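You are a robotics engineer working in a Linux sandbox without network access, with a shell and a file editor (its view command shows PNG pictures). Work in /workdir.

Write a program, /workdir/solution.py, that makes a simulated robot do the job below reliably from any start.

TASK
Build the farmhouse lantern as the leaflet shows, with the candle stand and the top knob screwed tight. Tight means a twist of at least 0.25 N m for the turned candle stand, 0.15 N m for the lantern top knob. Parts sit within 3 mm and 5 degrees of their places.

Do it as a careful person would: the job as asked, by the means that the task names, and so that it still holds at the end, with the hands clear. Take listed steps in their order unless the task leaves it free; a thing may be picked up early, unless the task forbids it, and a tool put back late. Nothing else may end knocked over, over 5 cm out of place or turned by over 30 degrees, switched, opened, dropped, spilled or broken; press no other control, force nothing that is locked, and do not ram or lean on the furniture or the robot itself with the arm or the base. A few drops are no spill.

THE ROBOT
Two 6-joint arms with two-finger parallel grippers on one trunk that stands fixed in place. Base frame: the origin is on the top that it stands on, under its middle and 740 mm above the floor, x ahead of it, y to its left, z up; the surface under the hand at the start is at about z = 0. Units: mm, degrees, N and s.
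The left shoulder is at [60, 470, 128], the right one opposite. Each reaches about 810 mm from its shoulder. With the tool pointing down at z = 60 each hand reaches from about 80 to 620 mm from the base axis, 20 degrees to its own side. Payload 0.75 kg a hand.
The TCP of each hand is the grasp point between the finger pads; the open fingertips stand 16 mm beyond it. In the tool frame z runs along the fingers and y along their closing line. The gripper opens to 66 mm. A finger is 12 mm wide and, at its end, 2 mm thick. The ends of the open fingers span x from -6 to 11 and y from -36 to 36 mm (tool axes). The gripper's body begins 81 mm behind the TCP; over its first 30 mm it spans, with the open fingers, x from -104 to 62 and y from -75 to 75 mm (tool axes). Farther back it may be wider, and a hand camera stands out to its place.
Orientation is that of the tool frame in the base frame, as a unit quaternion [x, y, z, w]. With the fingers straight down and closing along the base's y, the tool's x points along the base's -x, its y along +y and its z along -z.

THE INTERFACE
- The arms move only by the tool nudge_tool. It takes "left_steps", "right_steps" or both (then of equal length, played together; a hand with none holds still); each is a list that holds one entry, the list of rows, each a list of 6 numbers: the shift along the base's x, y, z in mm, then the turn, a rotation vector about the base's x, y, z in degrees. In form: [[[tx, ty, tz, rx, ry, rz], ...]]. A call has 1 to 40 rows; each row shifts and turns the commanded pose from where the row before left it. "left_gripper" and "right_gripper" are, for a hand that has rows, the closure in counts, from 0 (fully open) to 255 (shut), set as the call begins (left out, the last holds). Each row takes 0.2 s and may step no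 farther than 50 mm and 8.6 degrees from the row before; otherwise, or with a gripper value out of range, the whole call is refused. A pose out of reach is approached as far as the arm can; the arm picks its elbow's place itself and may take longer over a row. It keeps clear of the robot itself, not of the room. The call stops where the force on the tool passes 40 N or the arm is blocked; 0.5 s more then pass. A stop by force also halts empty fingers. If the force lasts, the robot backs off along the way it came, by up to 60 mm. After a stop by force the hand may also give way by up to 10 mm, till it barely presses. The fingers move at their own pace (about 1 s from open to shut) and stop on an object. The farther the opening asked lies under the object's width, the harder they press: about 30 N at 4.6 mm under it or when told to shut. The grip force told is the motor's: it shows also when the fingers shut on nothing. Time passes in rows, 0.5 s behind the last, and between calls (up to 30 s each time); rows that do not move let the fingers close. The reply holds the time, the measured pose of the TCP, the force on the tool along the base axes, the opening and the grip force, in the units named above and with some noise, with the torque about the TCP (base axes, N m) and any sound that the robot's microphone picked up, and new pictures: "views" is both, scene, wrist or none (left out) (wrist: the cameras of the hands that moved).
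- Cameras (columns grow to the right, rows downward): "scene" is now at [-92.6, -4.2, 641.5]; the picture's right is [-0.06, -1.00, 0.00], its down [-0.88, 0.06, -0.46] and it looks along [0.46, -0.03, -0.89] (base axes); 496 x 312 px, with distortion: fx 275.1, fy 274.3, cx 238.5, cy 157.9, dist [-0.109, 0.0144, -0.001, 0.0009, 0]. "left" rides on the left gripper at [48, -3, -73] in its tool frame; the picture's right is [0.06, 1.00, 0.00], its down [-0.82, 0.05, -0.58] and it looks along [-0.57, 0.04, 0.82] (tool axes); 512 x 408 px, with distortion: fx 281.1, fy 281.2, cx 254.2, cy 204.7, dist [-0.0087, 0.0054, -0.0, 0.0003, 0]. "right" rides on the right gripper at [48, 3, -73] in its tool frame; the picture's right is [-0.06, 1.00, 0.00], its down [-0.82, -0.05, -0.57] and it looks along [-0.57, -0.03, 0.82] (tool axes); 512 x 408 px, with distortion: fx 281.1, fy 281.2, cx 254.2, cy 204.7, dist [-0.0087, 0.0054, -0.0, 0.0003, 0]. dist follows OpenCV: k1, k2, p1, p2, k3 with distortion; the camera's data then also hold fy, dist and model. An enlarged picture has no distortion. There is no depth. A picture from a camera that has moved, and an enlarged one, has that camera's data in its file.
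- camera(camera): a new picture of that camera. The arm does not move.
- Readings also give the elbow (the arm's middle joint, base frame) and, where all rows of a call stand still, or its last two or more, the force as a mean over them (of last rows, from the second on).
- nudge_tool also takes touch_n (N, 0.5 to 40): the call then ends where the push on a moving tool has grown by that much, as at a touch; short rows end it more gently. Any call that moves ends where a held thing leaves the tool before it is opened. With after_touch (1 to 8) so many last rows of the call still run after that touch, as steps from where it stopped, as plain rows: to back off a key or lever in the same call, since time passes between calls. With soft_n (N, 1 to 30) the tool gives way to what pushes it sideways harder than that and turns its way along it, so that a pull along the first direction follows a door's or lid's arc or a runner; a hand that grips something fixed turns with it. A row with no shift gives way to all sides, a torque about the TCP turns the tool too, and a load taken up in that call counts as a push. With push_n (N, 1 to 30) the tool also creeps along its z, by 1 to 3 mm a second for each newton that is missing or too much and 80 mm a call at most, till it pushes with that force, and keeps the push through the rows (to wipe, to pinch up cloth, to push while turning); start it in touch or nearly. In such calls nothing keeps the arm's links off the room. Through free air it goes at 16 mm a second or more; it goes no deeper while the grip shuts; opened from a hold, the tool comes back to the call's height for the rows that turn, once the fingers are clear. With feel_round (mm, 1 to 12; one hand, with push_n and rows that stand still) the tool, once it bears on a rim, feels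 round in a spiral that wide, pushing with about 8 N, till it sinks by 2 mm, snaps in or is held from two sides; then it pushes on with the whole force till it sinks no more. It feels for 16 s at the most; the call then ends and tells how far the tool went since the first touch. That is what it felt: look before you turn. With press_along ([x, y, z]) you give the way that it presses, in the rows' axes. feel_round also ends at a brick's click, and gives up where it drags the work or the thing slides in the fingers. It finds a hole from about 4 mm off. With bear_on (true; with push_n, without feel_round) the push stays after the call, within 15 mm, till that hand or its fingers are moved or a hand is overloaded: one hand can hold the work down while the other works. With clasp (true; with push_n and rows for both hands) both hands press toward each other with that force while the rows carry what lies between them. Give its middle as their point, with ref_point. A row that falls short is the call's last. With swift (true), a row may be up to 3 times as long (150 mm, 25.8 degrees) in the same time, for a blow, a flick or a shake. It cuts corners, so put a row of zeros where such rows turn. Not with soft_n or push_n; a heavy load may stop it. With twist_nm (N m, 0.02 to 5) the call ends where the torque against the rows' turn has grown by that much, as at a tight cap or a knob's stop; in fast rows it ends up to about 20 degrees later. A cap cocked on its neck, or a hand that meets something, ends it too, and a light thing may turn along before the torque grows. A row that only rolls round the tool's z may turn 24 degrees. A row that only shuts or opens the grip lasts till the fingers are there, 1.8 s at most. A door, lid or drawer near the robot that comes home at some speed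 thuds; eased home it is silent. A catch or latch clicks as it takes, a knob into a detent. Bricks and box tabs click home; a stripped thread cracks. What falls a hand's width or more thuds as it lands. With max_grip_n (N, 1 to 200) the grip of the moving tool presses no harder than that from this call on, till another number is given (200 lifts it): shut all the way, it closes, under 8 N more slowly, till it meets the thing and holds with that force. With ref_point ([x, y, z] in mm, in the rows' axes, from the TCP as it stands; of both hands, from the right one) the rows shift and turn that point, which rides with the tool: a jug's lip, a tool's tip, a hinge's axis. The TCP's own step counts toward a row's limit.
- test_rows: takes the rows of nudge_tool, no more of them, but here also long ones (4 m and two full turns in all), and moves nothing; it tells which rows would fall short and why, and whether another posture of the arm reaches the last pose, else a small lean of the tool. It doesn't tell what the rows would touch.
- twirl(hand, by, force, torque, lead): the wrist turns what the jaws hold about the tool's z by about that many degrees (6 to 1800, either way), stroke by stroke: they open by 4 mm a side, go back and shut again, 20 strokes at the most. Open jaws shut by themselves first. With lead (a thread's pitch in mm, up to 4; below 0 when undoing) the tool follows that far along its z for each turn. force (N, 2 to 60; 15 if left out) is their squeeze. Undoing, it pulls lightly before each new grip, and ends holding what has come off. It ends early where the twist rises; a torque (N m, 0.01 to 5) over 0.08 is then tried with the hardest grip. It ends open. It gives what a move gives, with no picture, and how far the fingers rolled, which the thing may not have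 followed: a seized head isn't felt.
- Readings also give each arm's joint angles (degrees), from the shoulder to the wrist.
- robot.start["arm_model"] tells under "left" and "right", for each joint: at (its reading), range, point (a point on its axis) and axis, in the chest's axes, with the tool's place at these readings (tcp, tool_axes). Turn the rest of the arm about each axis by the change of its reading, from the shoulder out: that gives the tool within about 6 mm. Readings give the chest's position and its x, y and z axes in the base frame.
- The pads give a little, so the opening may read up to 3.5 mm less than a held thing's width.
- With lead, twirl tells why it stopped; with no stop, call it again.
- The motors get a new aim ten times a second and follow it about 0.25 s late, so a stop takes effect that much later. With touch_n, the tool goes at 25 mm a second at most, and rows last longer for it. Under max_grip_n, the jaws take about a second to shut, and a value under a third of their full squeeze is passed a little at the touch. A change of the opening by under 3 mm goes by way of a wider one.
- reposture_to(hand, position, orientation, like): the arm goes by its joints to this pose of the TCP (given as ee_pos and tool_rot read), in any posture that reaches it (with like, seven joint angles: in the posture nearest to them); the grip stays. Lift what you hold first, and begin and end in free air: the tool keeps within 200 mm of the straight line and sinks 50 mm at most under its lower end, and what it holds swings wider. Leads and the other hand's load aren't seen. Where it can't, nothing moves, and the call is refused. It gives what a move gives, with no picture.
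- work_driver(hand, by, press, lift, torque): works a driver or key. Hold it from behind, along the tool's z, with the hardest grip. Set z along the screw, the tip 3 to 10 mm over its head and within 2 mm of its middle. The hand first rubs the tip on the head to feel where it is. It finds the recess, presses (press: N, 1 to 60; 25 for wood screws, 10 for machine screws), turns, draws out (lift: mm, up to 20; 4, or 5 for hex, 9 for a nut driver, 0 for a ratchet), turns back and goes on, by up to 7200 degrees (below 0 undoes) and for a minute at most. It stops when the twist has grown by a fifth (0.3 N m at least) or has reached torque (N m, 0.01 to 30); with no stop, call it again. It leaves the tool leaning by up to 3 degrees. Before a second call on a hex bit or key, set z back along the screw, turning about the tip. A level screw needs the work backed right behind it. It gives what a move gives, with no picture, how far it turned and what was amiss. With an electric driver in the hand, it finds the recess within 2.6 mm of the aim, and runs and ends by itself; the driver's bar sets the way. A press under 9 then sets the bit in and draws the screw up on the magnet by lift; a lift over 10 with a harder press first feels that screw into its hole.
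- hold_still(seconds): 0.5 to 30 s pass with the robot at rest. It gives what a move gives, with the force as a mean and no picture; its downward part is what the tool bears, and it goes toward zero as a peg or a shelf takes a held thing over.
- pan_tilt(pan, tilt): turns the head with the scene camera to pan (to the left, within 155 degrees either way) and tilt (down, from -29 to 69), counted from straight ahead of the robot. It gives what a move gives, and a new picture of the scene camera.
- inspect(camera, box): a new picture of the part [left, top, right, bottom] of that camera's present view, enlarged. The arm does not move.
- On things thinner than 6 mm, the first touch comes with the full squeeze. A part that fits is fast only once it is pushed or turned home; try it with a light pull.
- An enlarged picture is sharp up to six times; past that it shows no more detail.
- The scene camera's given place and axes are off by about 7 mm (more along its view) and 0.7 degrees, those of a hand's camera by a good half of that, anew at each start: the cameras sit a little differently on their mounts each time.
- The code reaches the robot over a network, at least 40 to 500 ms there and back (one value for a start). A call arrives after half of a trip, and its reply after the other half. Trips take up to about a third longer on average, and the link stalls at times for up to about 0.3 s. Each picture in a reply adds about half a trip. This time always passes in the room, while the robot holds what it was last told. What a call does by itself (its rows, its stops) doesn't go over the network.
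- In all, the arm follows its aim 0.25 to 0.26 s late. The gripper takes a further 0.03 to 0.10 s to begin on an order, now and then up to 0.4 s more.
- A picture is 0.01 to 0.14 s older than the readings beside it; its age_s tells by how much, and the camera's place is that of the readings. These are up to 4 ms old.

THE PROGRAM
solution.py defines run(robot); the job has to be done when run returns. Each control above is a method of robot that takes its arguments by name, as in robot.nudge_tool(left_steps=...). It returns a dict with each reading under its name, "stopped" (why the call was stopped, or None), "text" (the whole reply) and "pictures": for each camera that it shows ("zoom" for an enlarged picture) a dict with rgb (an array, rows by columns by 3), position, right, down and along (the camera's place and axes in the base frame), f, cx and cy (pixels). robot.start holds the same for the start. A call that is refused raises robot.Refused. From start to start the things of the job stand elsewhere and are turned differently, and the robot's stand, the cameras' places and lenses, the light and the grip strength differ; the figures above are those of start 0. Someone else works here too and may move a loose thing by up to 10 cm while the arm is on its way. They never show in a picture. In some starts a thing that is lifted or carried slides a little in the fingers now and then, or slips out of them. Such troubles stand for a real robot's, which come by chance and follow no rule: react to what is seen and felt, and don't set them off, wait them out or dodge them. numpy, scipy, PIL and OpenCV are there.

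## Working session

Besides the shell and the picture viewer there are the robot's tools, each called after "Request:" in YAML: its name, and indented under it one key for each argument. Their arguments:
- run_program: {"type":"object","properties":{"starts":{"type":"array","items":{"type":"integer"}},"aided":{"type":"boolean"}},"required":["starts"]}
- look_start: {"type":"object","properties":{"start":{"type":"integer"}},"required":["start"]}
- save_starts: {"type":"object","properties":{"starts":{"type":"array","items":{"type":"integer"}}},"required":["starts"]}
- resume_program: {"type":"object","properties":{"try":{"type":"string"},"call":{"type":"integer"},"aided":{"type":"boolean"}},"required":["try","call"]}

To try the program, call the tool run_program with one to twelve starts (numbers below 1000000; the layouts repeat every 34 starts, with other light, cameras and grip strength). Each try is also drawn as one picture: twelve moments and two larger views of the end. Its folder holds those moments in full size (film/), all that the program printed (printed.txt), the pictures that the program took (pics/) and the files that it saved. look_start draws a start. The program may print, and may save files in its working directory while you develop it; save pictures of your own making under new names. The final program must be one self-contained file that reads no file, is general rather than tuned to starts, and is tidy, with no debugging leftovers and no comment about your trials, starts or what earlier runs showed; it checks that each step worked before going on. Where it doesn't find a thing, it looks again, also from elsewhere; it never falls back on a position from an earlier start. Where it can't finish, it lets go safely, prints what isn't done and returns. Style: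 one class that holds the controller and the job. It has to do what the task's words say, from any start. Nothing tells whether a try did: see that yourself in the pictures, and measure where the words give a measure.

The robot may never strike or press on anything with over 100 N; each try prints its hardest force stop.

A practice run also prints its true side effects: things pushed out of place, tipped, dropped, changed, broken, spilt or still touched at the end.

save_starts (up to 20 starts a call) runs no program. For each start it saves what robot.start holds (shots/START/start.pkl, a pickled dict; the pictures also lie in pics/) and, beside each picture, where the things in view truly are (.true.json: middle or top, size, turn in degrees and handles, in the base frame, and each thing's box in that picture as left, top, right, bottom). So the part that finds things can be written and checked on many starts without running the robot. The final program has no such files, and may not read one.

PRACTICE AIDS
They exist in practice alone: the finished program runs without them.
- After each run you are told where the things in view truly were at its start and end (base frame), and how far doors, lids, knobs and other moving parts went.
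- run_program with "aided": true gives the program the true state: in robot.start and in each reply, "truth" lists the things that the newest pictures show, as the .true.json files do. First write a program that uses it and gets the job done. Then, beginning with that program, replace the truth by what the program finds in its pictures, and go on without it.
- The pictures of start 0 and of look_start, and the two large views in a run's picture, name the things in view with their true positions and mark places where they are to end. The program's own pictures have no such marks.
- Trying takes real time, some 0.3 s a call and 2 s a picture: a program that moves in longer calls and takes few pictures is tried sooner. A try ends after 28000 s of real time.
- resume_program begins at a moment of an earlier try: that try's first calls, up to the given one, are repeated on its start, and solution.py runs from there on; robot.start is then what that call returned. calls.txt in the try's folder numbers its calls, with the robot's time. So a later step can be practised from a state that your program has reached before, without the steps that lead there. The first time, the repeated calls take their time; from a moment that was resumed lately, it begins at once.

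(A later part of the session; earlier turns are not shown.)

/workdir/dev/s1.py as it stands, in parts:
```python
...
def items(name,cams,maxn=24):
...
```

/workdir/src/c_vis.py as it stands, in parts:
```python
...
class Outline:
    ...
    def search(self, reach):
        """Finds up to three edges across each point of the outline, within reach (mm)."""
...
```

```bash
cd /workdir && cat src/d_arm.py && cat dev/harness.py dev/x5.py dev/x7.py build.py dev/ed.py dev/tt.sh
```

```text
# ---------------------------------------------------------------- the arms

def camera_pose(picture):
    left, _, right = np.linalg.svd(np.c_[picture["right"], picture["down"], picture["along"]])
    return frame(picture["position"], left @ right)


def tool(heading, tilt, roll=0.0):
    """The tool's axes when its fingers lean from straight down toward the heading."""
    return rot_z(heading) @ rot_y(180 - np.asarray(tilt)) @ rot_z(roll)


def backed(pose, distance):
    return pose @ frame([0, 0, -distance])


def varied(postures, count):
    """Some of the postures, as unlike each other as may be, in an order with short ways between them."""
    chosen = list(postures[:1])
    while len(chosen) < min(count, len(postures)):
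        unlike = np.linalg.norm((postures[:, None] - chosen) * [2, 2, 2, 1, 1, 0.4], axis=2).min(axis=1)
        chosen.append(postures[unlike.argmax()])
    for index in range(1, len(chosen)):
        chosen[index:] = sorted(chosen[index:], key=lambda posture: np.abs(posture - chosen[index - 1]).max())
    return chosen


class Arm:
    """The kinematics of one arm, with what has been learnt of its errors, and its latest readings."""

    UPPER, FOREARM, WRIST = np.array([60.0, 0, 300]), 300.0, 199.7
    LOW, HIGH = np.array([-168, -95, 28, -165, 12, -168]), np.array([168, 62, 168, 165, 121, 168])
    PLAY = np.array([0.1, 0.65, 0.36, 0.1, 0.12, 0.05])  # how far a joint's aim has to lead it against friction
    STIFFNESS = np.array([43, 265, 227, 10.4, 37, 10.4])  # of the joints, in N m per radian
    # the errors: six of the joints, then the hand's on the wrist, then the arm's place in the scene camera's world
    ERRORS = np.r_[np.zeros(8), 2.0, np.zeros(6)]
    ERROR_SPREAD = np.array([1, 1, 1.2, 2.5, 2, 2.5, 1, 1, 1, 0.3, 0.3, 0.01, 8, 8, 1])

    def __init__(self, name, start):
        side = 1 if name == "left" else -1
        self.name, self.side, self.shoulder = name, side, np.array([60.0, 470 * side, 128])
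        self.errors, self.bias = self.ERRORS.copy(), np.zeros(6)
        self.hand, self.forearm = Node(name, np.eye(4)), Node("forearm", np.eye(4), SHAPES["forearm"])
        self.zone = Node("zone", frame(self.shoulder * [1, 1, 0]), SHAPES["zone"])
        self.load = self.source = None  # what the hand holds, and the pose from which it took that up
        self.read(start)
        self.aim = self.joints
        self.lens = start["pictures"][name]
        self.camera = Node(name, inverse(self.links(self.joints)[2]) @ camera_pose(self.lens), parent=self.hand)
        self.home = self.reading_for(frame([230, 520 * side, 330], tool(0, 10)))

    @property
    def away(self):
        return np.abs(self.joints - self.home).max() > 10

    def read(self, reply):
        joints = np.delete(reply[f"{self.name}_joint angles"], 2) * [-self.side, 1, 1, -self.side, 1, -self.side]
        places = self.links(joints + np.vstack([np.zeros(6), np.eye(6) * 0.01]))[2][:, :3, 3]
        slopes = (places[1:] - places[0]) / 0.01
        self.joints = joints + slopes @ np.linalg.solve(slopes.T @ slopes + np.eye(3) * 2,
                                                        reply[f"{self.name}_ee_pos"] - places[0])
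        self.opening, self.squeeze = reply[f"{self.name}_grip_width"], reply[f"{self.name}_gripper_force"]
        self.force, self.torque = (np.array(reply[f"{self.name}_{key}"]) for key in ("contact_force", "torque"))
        self.hand.pose, self.hand.shape = self.pose_at(self.joints), hand_shape(round(self.opening))
        waist, shoulder, elbow = (self.joints + self.errors[:6])[:3]
        self.forearm.pose = frame(self.links(self.joints + self.errors[:6])[0] + self.errors[12:],
                                  rot_z(waist) @ rot_y(shoulder + elbow - 90))

    def links(self, joints):
        """The elbow, the wrist and the tool's pose as the robot reckons them."""
        waist, shoulder, elbow, twist, bend, roll = np.moveaxis(joints, -1, 0)
        upper = rot_z(waist) @ rot_y(shoulder)
        fore = upper @ rot_y(elbow - 90)
        axes = fore @ rot_x(twist) @ rot_y(bend) @ rot_x(roll) @ rot_y(90)
        middle = self.shoulder + upper @ self.UPPER
        wrist = middle + self.FOREARM * fore[..., 0]
        return middle, wrist, frame(wrist + self.WRIST * axes[..., 2], axes)

    def reading_for(self, pose):
        """The joint angles for a pose as the robot reckons it; beyond their range where it is out of reach."""
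        x, y, z = np.moveaxis(pose[..., :3, 3] - self.WRIST * pose[..., :3, 2] - self.shoulder, -1, 0)
        upper, radial = np.linalg.norm(self.UPPER), np.hypot(x, y)
        span = np.where(radial > 100, np.minimum(np.hypot(radial, z), upper + self.FOREARM - 1), np.nan)
        crook = np.arctan2(self.UPPER[0], self.UPPER[2])
        shoulder = np.arctan2(radial, z) - crook - np.arccos((upper ** 2 + span ** 2 - self.FOREARM ** 2) / (2 * upper * span))
        elbow = np.pi + crook - np.arccos((upper ** 2 + self.FOREARM ** 2 - span ** 2) / (2 * upper * self.FOREARM))
        waist, shoulder, elbow = np.degrees([np.arctan2(y, x), shoulder, elbow])
        rest = rot_y(90 - shoulder - elbow) @ rot_z(-waist) @ pose[..., :3, :3] @ rot_y(-90)
        twist, bend, roll = np.degrees([np.arctan2(rest[..., 1, 0], -rest[..., 2, 0]),
                                        np.arccos(np.clip(rest[..., 0, 0], -1, 1)),
                                        np.arctan2(rest[..., 0, 1], rest[..., 0, 2])])
        return np.stack([waist, shoulder, elbow, twist, bend, roll], axis=-1)

    def pose_at(self, joints):
        """Where the hand truly is at these readings."""
        pose = self.links(joints + self.errors[:6])[2] @ stepped(np.eye(4), self.errors[6:12])
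        return stepped(shifted(pose, self.errors[12:]), self.bias)

    def joints_for(self, pose):
        """The readings at which the hand truly has the pose."""
        pose = shifted(stepped(pose, -self.bias), -self.errors[12:]) @ inverse(stepped(np.eye(4), self.errors[6:12]))
        return self.reading_for(pose) - self.errors[:6]

    def strain(self, joints):
        """How awkward postures are: 0 at ease, infinite where the arm cannot take them."""
        _, _, elbow, twist, bend, roll = np.moveaxis(joints, -1, 0)
        excess = np.maximum([(70 - elbow) / 17, (35 - bend) / 12, (bend - 100) / 12, (np.abs(twist) - 45) / 60,
                             (np.abs(roll) - 90) / 50], 0)
        within = ((joints > self.LOW) & (joints < self.HIGH)).all(axis=-1)
        return np.where(within, (excess ** 2).sum(axis=0), np.inf)

    def bearing(self, path, weight):
        """The aims at which the hand presses down with that force at each posture of a path."""
        heights = self.links(path[:, None] + np.vstack([np.zeros(6), np.eye(6) * 0.01]))[2][..., 2, 3]
        levers = np.degrees((heights[:, 1:] - heights[:, :1]) / 0.01) / 1000
        return path - np.degrees(weight * levers / self.STIFFNESS)

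    def rows(self, path):
        """The rows that lead the joints along a path, ahead of their friction, and then leave them at rest."""
        lead, last, aims = np.zeros(6), self.aim, [self.aim]
        for joints in path:
            lead = np.clip(lead + 4 * (joints - last), -self.PLAY, self.PLAY)
            aims.append(joints + lead * (len(aims) > 1))
            last = joints
        poses = self.links(np.array(aims + [aims[-1], aims[-1], last]))[2]
        return np.array([step_between(start, end) for start, end in zip(poses, poses[1:])])

    def paced(self, corners, speed):
        """Postures, one for each row, along straight lines between corners; the arm starts and stops softly."""
        fine = np.vstack([np.linspace(a, b, 12, endpoint=False) for a, b in zip(corners, corners[1:])] + [corners[-1]])
        poses = self.links(fine)[2]
        steps = np.array([step_between(a, b) for a, b in zip(poses, poses[1:])])
        lengths = np.max([np.linalg.norm(steps[:, :3], axis=1) / 32, np.linalg.norm(steps[:, 3:], axis=1) / 5.8,
                          np.abs(np.diff(fine, axis=0)).max(axis=1) / 8], axis=0)
        along = np.r_[0, np.cumsum(lengths + 1e-9)] / speed
        count = int(along[-1] + 2.5)
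        pace = np.minimum(np.minimum(np.arange(count) + 0.5, np.arange(count)[::-1] + 0.3) / 2, 1)
        marks = np.cumsum(pace) / pace.sum() * along[-1]
        return np.stack([np.interp(marks, along, column) for column in fine.T], axis=1)

    def line(self, start, end):
        """Postures on the straight way between two poses of the hand."""
        step = step_between(start, end)
        count = int(max(np.linalg.norm(step[:3]) / 15, np.linalg.norm(step[3:]) / 5)) + 2
        return self.joints_for(np.array([stepped(start, step * share) for share in np.linspace(0, 1, count)]))

    def body_points(self, joints, opening, carrying):
        """Points all over the hand, its load and the links at each posture, and the room that each needs."""
        hand = hand_shape(round(opening)).cloud
        spare = [np.clip((8 - hand[:, 2]) * 0.06, 0, 5)]
        if carrying and self.load:
            hand = np.vstack([hand, apply(self.load.local, self.load.shape.cloud)])
            spare.append(np.zeros(len(self.load.shape.cloud)))
        elbow, wrist, _ = self.links(joints)
        shares = np.linspace(0, 1, 11)[:, None]
        links = [elbow[:, None] + shares * (end - elbow)[:, None] for end in (wrist, (elbow + self.shoulder) / 2)]
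        return np.hstack([apply(self.pose_at(joints), hand)] + links), np.concatenate(spare + [np.full(22, 30.0)])

# ================================================================ development harness
import os, pickle, time, sys, glob, traceback, resource
np.set_printoptions(precision=1, suppress=True, linewidth=200)
CAP=2900
_NAMES={'lantern floor':'floor','small glass dish':'dish','flameless votive':'votive','glass chimney':'chimney','lantern rib':'rib','lantern crown block':'block','tin lantern roof':'roof','boxwood ring':'ring','large spacer bead':'bead','turned candle stand':'stand','lantern top knob':'knob','lantern rib tray':'tray','lantern parts tray':'tray','lantern leaflet':'leaflet'}
class _P(pickle.Pickler):
    def persistent_id(s,o):
        if isinstance(o,type) and o.__name__ in('Node','Arm','View'): return ('c',o.__name__)
        if isinstance(o,(Lathe,Solid)): return ('s',next((k for k,v in SHAPES.items() if v is o),None))
class _U(pickle.Unpickler):
    def persistent_load(s,p): return globals()[p[1]] if p[0]=='c' else SHAPES.get(p[1])
def _draw(view,outs):
    im=view.rgb.copy()
    for o in outs:
        if not len(o.points): continue
        px=view.project(apply(o.body.pose,o.points))[0] if not hasattr(o,'px') else o.px
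        for (u,v),w in zip(px,o.w): cv2.circle(im,(int(np.clip(u,-9,9999)*16),int(np.clip(v,-9,9999)*16)),11,(0,255,0) if w>.3 else (255,0,0),-1,cv2.LINE_AA,4)
    return im
class Tap:
    def __init__(s,robot,n=0):
        s.r=robot; s.start=robot.start; s.n=n; s.f=open('log.pkl','wb'); s.t=robot.start.get('time_s',0); s.truth={}; s.ov={}; s.last=robot.start
        s.out=open('trace.txt','w'); os.makedirs('ov',exist_ok=True); os.makedirs('st',exist_ok=True); s.dump('start',{},robot.start); s.t0=time.time(); s.b=None; s.m=[]; s.outs=[]
    def dump(s,name,k,r):
        q=dict(r); q['pictures']={c:{**p,'rgb':cv2.imencode('.png',p['rgb'],[cv2.IMWRITE_PNG_COMPRESSION,1])[1]} for c,p in r['pictures'].items()}
        pickle.dump((s.n,name,k,q),s.f); s.f.flush()
        seen={}
        for o in r.get('truth') or []: seen.setdefault(_NAMES.get(o['name'],o['name']),[]).append(o)
        s.truth.update(seen)
    def say(s,*a): print('%4d %5.0fs'%(s.n,s.t),*a,file=s.out,flush=True)
    def flush(s):
        for v,outs in s.ov.items(): cv2.imwrite('ov/%04d.jpg'%getattr(v,'n',s.n),_draw(v,list(outs.values())[-14:])[...,::-1],[cv2.IMWRITE_JPEG_QUALITY,92])
        s.ov={}
    def __getattr__(s,name):
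        if name=='Refused': return s.r.Refused
        def f(**k):
            if time.time()-s.t0>CAP: raise TimeoutError('cap')
            if name!='inspect' or len(s.ov)>6: s.flush()
            r=getattr(s.r,name)(**k); s.n+=1; s.t=r.get('time_s',s.t); s.dump(name,k,r)
            if 'left_ee_pos' in r: s.last=r
            extra=[l for l in r['text'].split('\n') if not l.startswith(('left','right','time_s','chest','head','truth'))]
            extra=[l for l in extra if l and not l.startswith('stops so far')]
            if name!='inspect' and (r['stopped'] or extra): s.say('   !!',name,'|'.join(extra).replace('; the commanded pose is now the measured one','')[:300])
            return r
        return f
_fit=fit
def fit(pairs,free,*a,**k):
    outs=_fit(pairs,free,*a,**k)
    if sys._getframe(1).f_code.co_name=='fit_anew' and len(a)>2 and a[2][0]>1: return outs
    for o in outs:
        if len(o.points):
            o.px=o.view.project(apply(o.body.pose,o.points))[0]; o.w=o.misses(.5)[1] if o.found is not None else np.zeros(len(o.px))
            TAP.ov.setdefault(o.view,{})[o.body]=o
    TAP.outs=outs
    return outs
_vinit=View.__init__
def _vi(s,*a): _vinit(s,*a); s.n=TAP.n
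View.__init__=_vi
def _short(a):
    if isinstance(a,(Arm,Node)): return a.name
    if isinstance(a,np.floating): return '%.2f'%a
    if isinstance(a,np.ndarray): return str(a[:3,3]) if a.shape==(4,4) else str(a) if a.size<=8 else 'arr'
    if isinstance(a,(list,tuple)): return '('+','.join(map(_short,a[:6]))+')'
    if isinstance(a,float): return '%.2f'%a
    if isinstance(a,(View,dict,Outline)): return '.'
    return str(a)[:30]
def _sup(): return ' '.join('%s:%s %.2f/%d'%(o.view.camera.name[0],o.body.name[:3],np.mean(o.w>.3),len(o.points)) for o in TAP.outs if len(o.points)>15)
def _true(b):
    "true offset of a body's box middle from the floor's axis, against the believed one"
    T=TAP.truth
    if b is None or b.name not in T or 'floor' not in T: return ''
    c=b.shape.corners; m=apply(b.pose,(c.min(0)+c.max(0))/2)-TAP.b.floor.place
    o=min(T[b.name],key=lambda o:np.linalg.norm(np.array(o['centre'])-np.array(T['floor'][0]['centre'])*[1,1,0]-m))
    return 'rel %s true %s tilt %.1f/%s yaw %s'%(m,np.array(o['centre'])-np.array(T['floor'][0]['centre'])*[1,1,0],lean_of(b.pose),o['tilt'],o['yaw'])
def _state(b,path):
    with open(path,'wb') as f: _P(f).dump({k:v for k,v in b.__dict__.items() if k!='robot'})
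def _trace(name,after=None):
    f=getattr(LanternBuilder,name,None)
    if f is None: return
    def g(s,*a,**k):
        t=time.process_time(); n=TAP.n; pre={x:x.local for x in s.bodies}
        if name in('observe','resurvey','sight_part','sight_load','review','work_on'): _state(s,'st/%04d.pkl'%n if name!='work_on' else 'st/w%04d.pkl'%n)
        try: r=f(s,*a,**k)
        except Mishap as e: TAP.say(name,*map(_short,a),'MISHAP',e,_sup() if name in('sight_part','look_at_floor') else ''); raise
        if name in('best_carry','best_turn') and sys._getframe(1).f_code.co_name in('best_turn','best_relay'): return r
        TAP.say(name,*map(_short,a[:4]),'->',_short(r) if r is not None and name not in('observe',) else '','[%d calls %.1fs]'%(TAP.n-n,time.process_time()-t),after(s,a,r,pre) if after else '')
        return r
    setattr(LanternBuilder,name,g)
def _mv(b,pre): return b.drift(pre[b]) if b in pre else ''
def _loose(s,*_): return ' '.join('%s%s/%.0f'%(x.name[:4],x.middle.round(),lean_of(x.pose)) for x in s.loose)+' MISSING '+str([n for n in PARTS if s.missing(n)])
_trace('travel',lambda s,a,r,p:a[0].joints)
_trace('settle',lambda s,a,r,p:step_between(a[1],a[0].hand.pose))
_trace('sight_floor',lambda s,a,r,p:(step_between(a[0].hand.pose,r) if r is not None else '',_sup()))
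_trace('sight_part',lambda s,a,r,p:'moved %s %s like %.2f'%(_mv(a[1],p),_sup(),s.likeness(TAP.outs[0])))
_trace('sight_load',lambda s,a,r,p:'moved %s %s w %.1f'%(_mv(a[0].load,p),_sup(),a[0].opening))
_trace('observe',lambda s,a,r,p:'agree %.2f clar %.2f bias %s body %s\n             %s\n             %s'%(agreement(r),clarity(r),a[0].bias,_mv(a[1],p),_sup(),_true(a[1])))
_trace('lower',lambda s,a,r,p:'xy %s F %s %s'%(apply(inverse(a[1].pose),a[0].load.place)[:2],a[0].force,_true(a[0].load)))
_trace('wiggle',lambda s,a,r,p:'xy %s F %s %s'%(apply(inverse(a[1].pose),a[0].load.place)[:2],a[0].force,_true(a[0].load)))
_trace('grip',lambda s,a,r,p:(a[0].opening,a[0].squeeze))
_trace('swing',lambda s,a,r,p:'%s %s F %s T %s'%(a[0].joints,a[0].hand.place,a[0].force,(a[0].torque*100).round()))
_trace('turn_floor',lambda s,a,r,p:'%s floor %s'%(_raw('stand'),_raw('floor')))
_trace('stroke',lambda s,a,r,p:'wound %.0f %s floor %s'%(s.wound[a[0].name],_raw(a[0].name),_raw('floor')))
_trace('look_at_floor',lambda s,a,r,p:'%s %.1f %s'%(s.floor.place[:2],heading_of(s.floor.pose[:3,0]),_sup()))
_trace('glimpse')
_trace('search',lambda s,a,r,p:'' if r[1] is None else '%s lean %.0f | %s'%(r[1].middle,lean_of(r[1].pose),_raw(a[1])))
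_trace('seated',lambda s,a,r,p:'%s lean %.1f'%((inverse(a[1].pose)@a[0].pose)[:3,3],lean_of(inverse(a[1].pose)@a[0].pose)))
def _raw(n): return ' '.join('%s y%s t%s'%(o['centre'],o['yaw'],o['tilt']) for o in TAP.truth.get(n,[]))
for _n in('survey','resurvey','scout'): _trace(_n,_loose)
for _n in('best_carry','best_stroke','best_turn','best_relay','pick','put','screw','calibrate_cameras','clear_hands','set_down','shows','examine','review','search_seats','recover','lose','work_on'): _trace(_n)
def checkpoint(b,tag):
    _state(b,'ck_%04d.pkl'%TAP.n)
    TAP.say('==== CHECKPOINT',tag,'real %.0fs cpu %.0fs'%(time.time()-TAP.t0,time.process_time()))
_work=LanternBuilder.work_on
def _w(b,name):
    n=len(b.undone()); _work(b,name)
    if len(b.undone())<n or name in SCREWS: checkpoint(b,name)
LanternBuilder.work_on=_w
def run(robot):
    global TAP
    TAP=Tap(robot,RESUME[1] if RESUME else 0)
    if RESUME:
        b=LanternBuilder.__new__(LanternBuilder); b.__dict__=_U(open('/workdir/runs/%s/ck_%04d.pkl'%RESUME,'rb')).load(); b.robot=TAP
        for a in b.arms: a.hand.shape=hand_shape(round(a.opening))
        if 'left_ee_pos' in robot.start:
            for a in b.arms:
                j=a.joints; a.read(robot.start)
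                if np.abs(j-a.joints).max()>2.5: print('RESUME MISMATCH',j,a.joints); return
    else: b=LanternBuilder(TAP)
    TAP.b=b
    try: main(b)
    except Exception as e: print("EXC",repr(e)); TAP.say(traceback.format_exc()[-1500:])
    finally: TAP.flush(); TAP.say('END real %.0fs cpu %.0fs rss %.0f MB'%(time.time()-TAP.t0,time.process_time(),resource.getrusage(0).ru_maxrss/1024))
def main(b):
    b.build(); print('undone',b.undone())
FLOORS={0: [384.0, 6.0], 1: [392.0, -12.0], 2: [287.0, 127.0], 3: [180.0, -90.0], 4: [303.0, 66.0], 5: [333.0, 87.0], 6: [311.0, 9.0], 7: [368.0, 125.0], 8: [404.0, 39.0], 9: [263.0, 11.0], 10: [334.0, 93.0], 11: [379.0, 90.0], 12: [393.0, -23.0], 13: [389.0, 54.0], 14: [344.0, 146.0], 15: [372.0, -6.0], 16: [233.0, 89.0]}

def layout(b):
    if 'K' in globals(): return K
    c=TAP.truth['floor'][0]['centre'][:2]
    return min(FLOORS,key=lambda k:np.linalg.norm(np.subtract(FLOORS[k],c)))
def drops(b,names,seed):
    b.prepare(); rng=np.random.default_rng(seed)
    for name in names:
        if time.time()-TAP.t0>1750: break
        try:
            body=next((x for x in b.loose if x.name==name),None)
            if body is None: continue
            z={'dish':29,'stand':33,'votive':73,'chimney':80,'block':193,'roof':212,'ring':215,'bead':230,'knob':250}.get(name)
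            seats=b.seats('rib') if z is None else [Node(name,frame(z*UP),parent=b.floor)]
            cost,arm,grasp,seat=b.best_carry(body,seats)
            if arm is None: continue
            b.pick(arm,body,grasp); b.lift(arm); turns=symmetries(name)
            seat.local=seat.local@turns[b.put_costs(arm,body,seat.pose,turns@inverse(body.local)).argmin()]
            path=arm.paced(b.route(arm,arm.joints_for(b.holding(arm,seat,PARTS[name].clear+19)),arm.opening),.8)
            k=max(int(rng.uniform(.05,.6)*len(path)),1); b.drive({arm:path[:k]})
            TAP.say('DROP',name,'from',body.place,'lean %.0f'%lean_of(body.pose),k,len(path))
            arm.load=None; b.drive({arm:path[k:k+6]},min(arm.opening+9,66)); b.lose(body); arm.aim=arm.joints
        except Mishap as e: TAP.say('DROP failed',name,e)
        for attempt in range(3):
            try:
                b.clear_hands(); b.look_at_floor(); b.resurvey(); b.scout()
                if not attempt: TAP.say('LANDED',name,_raw(name))
                found=[x for x in b.loose if x.name==name]
                if not found: break
                body=found[-1]; spots=b.spots(body,5)
                cost,arm,grasp,seat=b.best_carry(body,[Node(name,p) for p in spots])
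                if arm is None: b.doubt(body); continue
                b.pick(arm,body,grasp); b.lift(arm); b.set_down(arm,[seat.pose]); b.clear_hands(); b.picture_of(b.scene,[body]); TAP.say('RIGHTED',name,body.middle,_raw(name)); break
            except Mishap as e: TAP.say('RETRY',name,e)
        b.lost.pop(name,None)
        if b.missing(name): b.fixtures.append(Node(name,frame([2000,0,0]),SHAPES[name]))
def main(b):
    k=layout(b)
    if k==7: drops(b,['votive','knob','rib','block','bead','stand','chimney','roof','ring','dish'],1)
    elif k==8: drops(b,['bead','chimney','stand','roof','knob','rib','votive','block','dish','ring'],2)
    elif k==10: drops(b,['roof','block','ring','rib','dish','knob','chimney','bead','votive','stand'],3)
    else: b.build(); print('undone',b.undone())
import sys,glob
s=''.join(open(f).read() for f in sorted(glob.glob('/workdir/src/*.py')))
if sys.argv[1]!='final':
    s+=open('/workdir/dev/harness.py').read()+'\nRESUME=%r\n'%((sys.argv[2],int(sys.argv[3])) if len(sys.argv)>2 else None,)+open('/workdir/dev/'+sys.argv[1]+'.py').read()
open('/workdir/solution.py','w').write(s); compile(s,'s','exec')
def sub(f,a,b):
    f='/workdir/src/'+[x for x in __import__('os').listdir('/workdir/src') if x.startswith(f)][0]
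    s=open(f).read(); assert s.count(a)==1,(f,s.count(a),a[:80]); open(f,'w').write(s.replace(a,b))
def method(f,name,new):
    "replaces a method of the builder"
    import re
    f='/workdir/src/'+[x for x in __import__('os').listdir('/workdir/src') if x.startswith(f)][0]
    s=open(f).read(); m=list(re.finditer(r'^    def %s\(.*?(?=^    def |^    @|^    # ---|^\S|\Z)'%name,s,re.S|re.M)); assert len(m)==1,(name,len(m))
    open(f,'w').write(s[:m[0].start()]+(new.strip('\n')+'\n\n' if new else '')+s[m[0].end():])
#!/bin/bash
# tt.sh "layout seed slip" ... : toy runs, two at a time
cd /workdir
printf '%s\n' "$@" | xargs -P2 -I{} sh -c 'set -- {}; timeout 1500 python3 dev/toy.py $1 $2 $3 > /tmp/toy_$1_$2.txt 2>&1'
for a in "$@"; do set -- $a; echo "== $a"; grep -v 'missing in layout \[\]' /tmp/toy_$1_$2.txt | sed 's/[a-z]*:in //g; s/np.float64//g' | cut -c1-200 | tail -5; grep -E 'work_on.*MISHAP|TOY|Error' runs/$((900+$2))_start$1/trace.txt | sed -E 's/ +/ /g' | cut -c1-130 | head -${H:-14}; done
```

```bash
cd /workdir && nproc && grep -hE '^ *[0-9]+ +[0-9]+s sight_part' runs/028_start15/trace.txt | grep ring | cut -c1-190 | head -20; python3 - <<'E'
import re,glob,collections,numpy as np
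D=collections.defaultdict(list)
for f in glob.glob('/workdir/runs/02[678]_start*/trace.txt'):
    if f.endswith('028_start15/trace.txt'): continue
    for l in open(f):
        m=re.search(r'sight_part \w+ (\w+) 20 .*?:\w+ ([\d.]+)/(\d+) like ([-\d.]+)',l)
        if m: D[m[1]].append((float(m[2]),float(m[4])))
for k,v in D.items():
    v=np.array(v); print(k,len(v),'support',np.percentile(v[:,0],[0,10,50]).round(2),'like',np.percentile(v[:,1],[0,10,50,90]).round(2))
E
sed -n 55,80p dev/toy.py; cat dev/sv1.py
```

```text
2
 613  1175s sight_part right ring 20 MISHAP the ring is not where it was r:rin 0.54/111
 637  1200s sight_part left ring 20 MISHAP the ring is not where it was l:rin 0.50/125
 663  1226s sight_part left ring 20 MISHAP the ring is not where it was l:rin 0.42/119
 692  1261s sight_part right ring 20 MISHAP the ring is not where it was r:rin 0.48/126
 722  1303s sight_part left ring 20 MISHAP the ring is not where it was l:rin 0.50/126
 752  1345s sight_part left ring 20 MISHAP the ring is not where it was l:rin 0.51/130
 784  1390s sight_part left ring 20 -> . [1 calls 0.7s] moved [ 3.4 -0.8  0.8  0.7 -1.  -0. ] l:rin 0.60/131 like 0.05
 786  1393s sight_part left ring 4 (.) MISHAP the ring is not where it was l:rin 0.58/130
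 816  1435s sight_part left ring 20 MISHAP the ring is not where it was l:rin 0.54/113
 845  1470s sight_part right ring 20 -> . [1 calls 0.7s] moved [ 4.1  6.4 14.2  3.7 -3.1  0. ] r:rin 0.58/118 like 0.12
 847  1474s sight_part right ring 4 (.) -> . [1 calls 0.2s] moved [-2.   0.5 -0.6  0.   0.   0.1] r:rin 0.69/117 like 0.07
 882  1531s sight_part left ring 20 MISHAP the ring is not where it was l:rin 0.46/125
 912  1577s sight_part left ring 20 MISHAP the ring is not where it was l:rin 0.48/127
 943  1615s sight_part right ring 20 -> . [1 calls 0.6s] moved [ -2.9   1.    3.5 -15.5  -0.6  -0.2] r:rin 0.55/101 like 0.11
 945  1618s sight_part right ring 4 (.) MISHAP the ring is not where it was r:rin 0.48/114
dish 27 support [0.76 0.77 0.82] like [0.29 0.3  0.32 0.33]
stand 30 support [0.85 0.89 0.93] like [0.36 0.44 0.47 0.49]
votive 29 support [0.76 0.89 0.96] like [0.16 0.25 0.42 0.47]
chimney 33 support [0.82 0.87 0.93] like [0.23 0.27 0.31 0.35]
rib 102 support [0.68 0.77 0.89] like [0.22 0.53 0.56 0.57]
block 26 support [0.89 0.92 0.96] like [0.31 0.42 0.45 0.49]
roof 27 support [0.92 0.94 0.98] like [0.47 0.49 0.52 0.55]
ring 47 support [0.55 0.7  0.77] like [0.03 0.16 0.19 0.23]
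bead 32 support [0.85 0.89 0.93] like [0.28 0.36 0.4  0.45]
knob 27 support [0.77 0.9  0.98] like [0.07 0.2  0.44 0.48]
        S=[sup.pose@frame(P.seat*UP)] if b.name!='rib' else sup.pose@turned([0,90,180,270])@frame([74,0,P.seat])
        for p in S:
            o=inverse(p)@b.pose
            if np.hypot(*o[:2,3])<5.5 and o[2,3]<P.entry+1 and lean_of(o)<10: return sup,p,o
    def rest(s,b): return SCREWS[b.name].height*(1-s.wound[b.name]/SCREWS[b.name].turn) if b.name in SCREWS else 0
    def letgo(s,a,fall=False):
        b,a.held=a.held,None
        if s.turning: s.turning=None; return
        st=s.seat(b)
        if st: b.attach(st[0]); b.pose=st[1]@frame(s.rest(b)*UP,rot_z(np.round(heading_of(st[2][:3,0])/90)*90)); return
        m=b.middle; b.attach(None)
        if fall:
            R=rests(b.name,True); R=[r for r in R if lean_of(r[0])<170]; R=R[s.rng.integers(len(R))]; p=R[s.rng.integers(len(R))]
            for i in range(99):
                q=m*[1,1,0]+s.rng.normal(size=3)*[1,1,0]*(25+2*i); b.pose=shifted(p,q)
                g=4*any((np.abs(apply(inverse(t.pose),q)[:2])<[150,130]).all() for t in s.B if t.name=='tray'); b.pose=shifted(b.pose,g*UP); c=apply(b.pose,b.shape.cloud)
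                if all(o.shape.distance(apply(inverse(o.pose),c)).min()>3 for o in s.B if o is not b): break
            TAP.say('   TOY dropped',b.name,b.middle,lean_of(b.pose))
        else:
            p=min(np.concatenate([turned(range(0,360,2))@r[0] for r in rests(b.name,True)]),key=lambda p:np.abs(p[:3,:3]-b.pose[:3,:3]).sum())
            g=4*any((np.abs(apply(inverse(t.pose),m)[:2])<[150,130]).all() for t in s.B if t.name=='tray'); b.pose=shifted(p,m*[1,1,0]+g*UP); TAP.say('   TOY set',b.name,m,b.middle,lean_of(b.pose))
    def reply(s,stopped=None,pics={}):
        r={'stopped':stopped,'text':stopped or '','time_s':s.t,'pictures':pics}
        for a in s.arms:
            n=a.name; r.update({n+'_joint angles':np.insert(a.joints*[-a.side,1,1,-a.side,1,-a.side],2,0),n+'_ee_pos':a.links(a.joints)[2][:3,3],n+'_grip_width':a.opening,n+'_gripper_force':0,n+'_contact_force':[0,0,0],n+'_torque':[0,0,0]})
        inv={v:k for k,v in _NAMES.items()}
# survey views of logged runs -> /tmp/sv/<run>.pkl (builder state after the survey + overview picture + truth)
from lib import *
import re
os.makedirs('/tmp/sv',exist_ok=True)
NM={'lantern floor':'floor','small glass dish':'dish','flameless votive':'votive','glass chimney':'chimney','lantern rib':'rib','lantern crown block':'block','tin lantern roof':'roof','boxwood ring':'ring','large spacer bead':'bead','turned candle stand':'stand','lantern top knob':'knob'}
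class P(pickle.Pickler):
    def persistent_id(s,o):
        if isinstance(o,type) and o.__name__ in('Node','Arm','View'): return ('c',o.__name__)
        if isinstance(o,(Lathe,Solid)): return ('s',next((k for k,v in SHAPES.items() if v is o),None))
def head(d,m):
    f=open(d+'/log.pkl','rb'); L=Log.__new__(Log)
    for _ in range(m):
        n,name,k,r=pickle.load(f); L[n]=(name,k,r)
    return L
if __name__=='__main__':
  for d in sorted(glob.glob('/workdir/runs/02[4678]_start*')+glob.glob('/workdir/runs/0[3-9]?_start*')+glob.glob('/workdir/runs/029_start*'))[int(sys.argv[1])::2]:
    name=d.split('/')[-1].replace('start','')
    if os.path.exists('/tmp/sv/%s.pkl'%name): continue
    L=head(d,16); R=Fake(L,1); R.start=L.reply(0)
    b=LanternBuilder(R); views=[]; ov=b.overview
    def o(): r=ov(); views.append(r[0]); return r
    b.overview=o
    try: b.survey(0,58)
    except AssertionError as e: print(name,'mismatch',e); continue
    T=[(NM[o['name']],np.array(o['centre'])) for o in L[0][2].get('truth',[]) if o['name'] in NM]
    v=views[0]; v._strengths=None
    del b.overview; b.robot=None
    P(open('/tmp/sv/%s.pkl'%name,'wb')).dump((b.__dict__,v,T))
    print(name,[n for n in PARTS if b.missing(n)],flush=True)
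```

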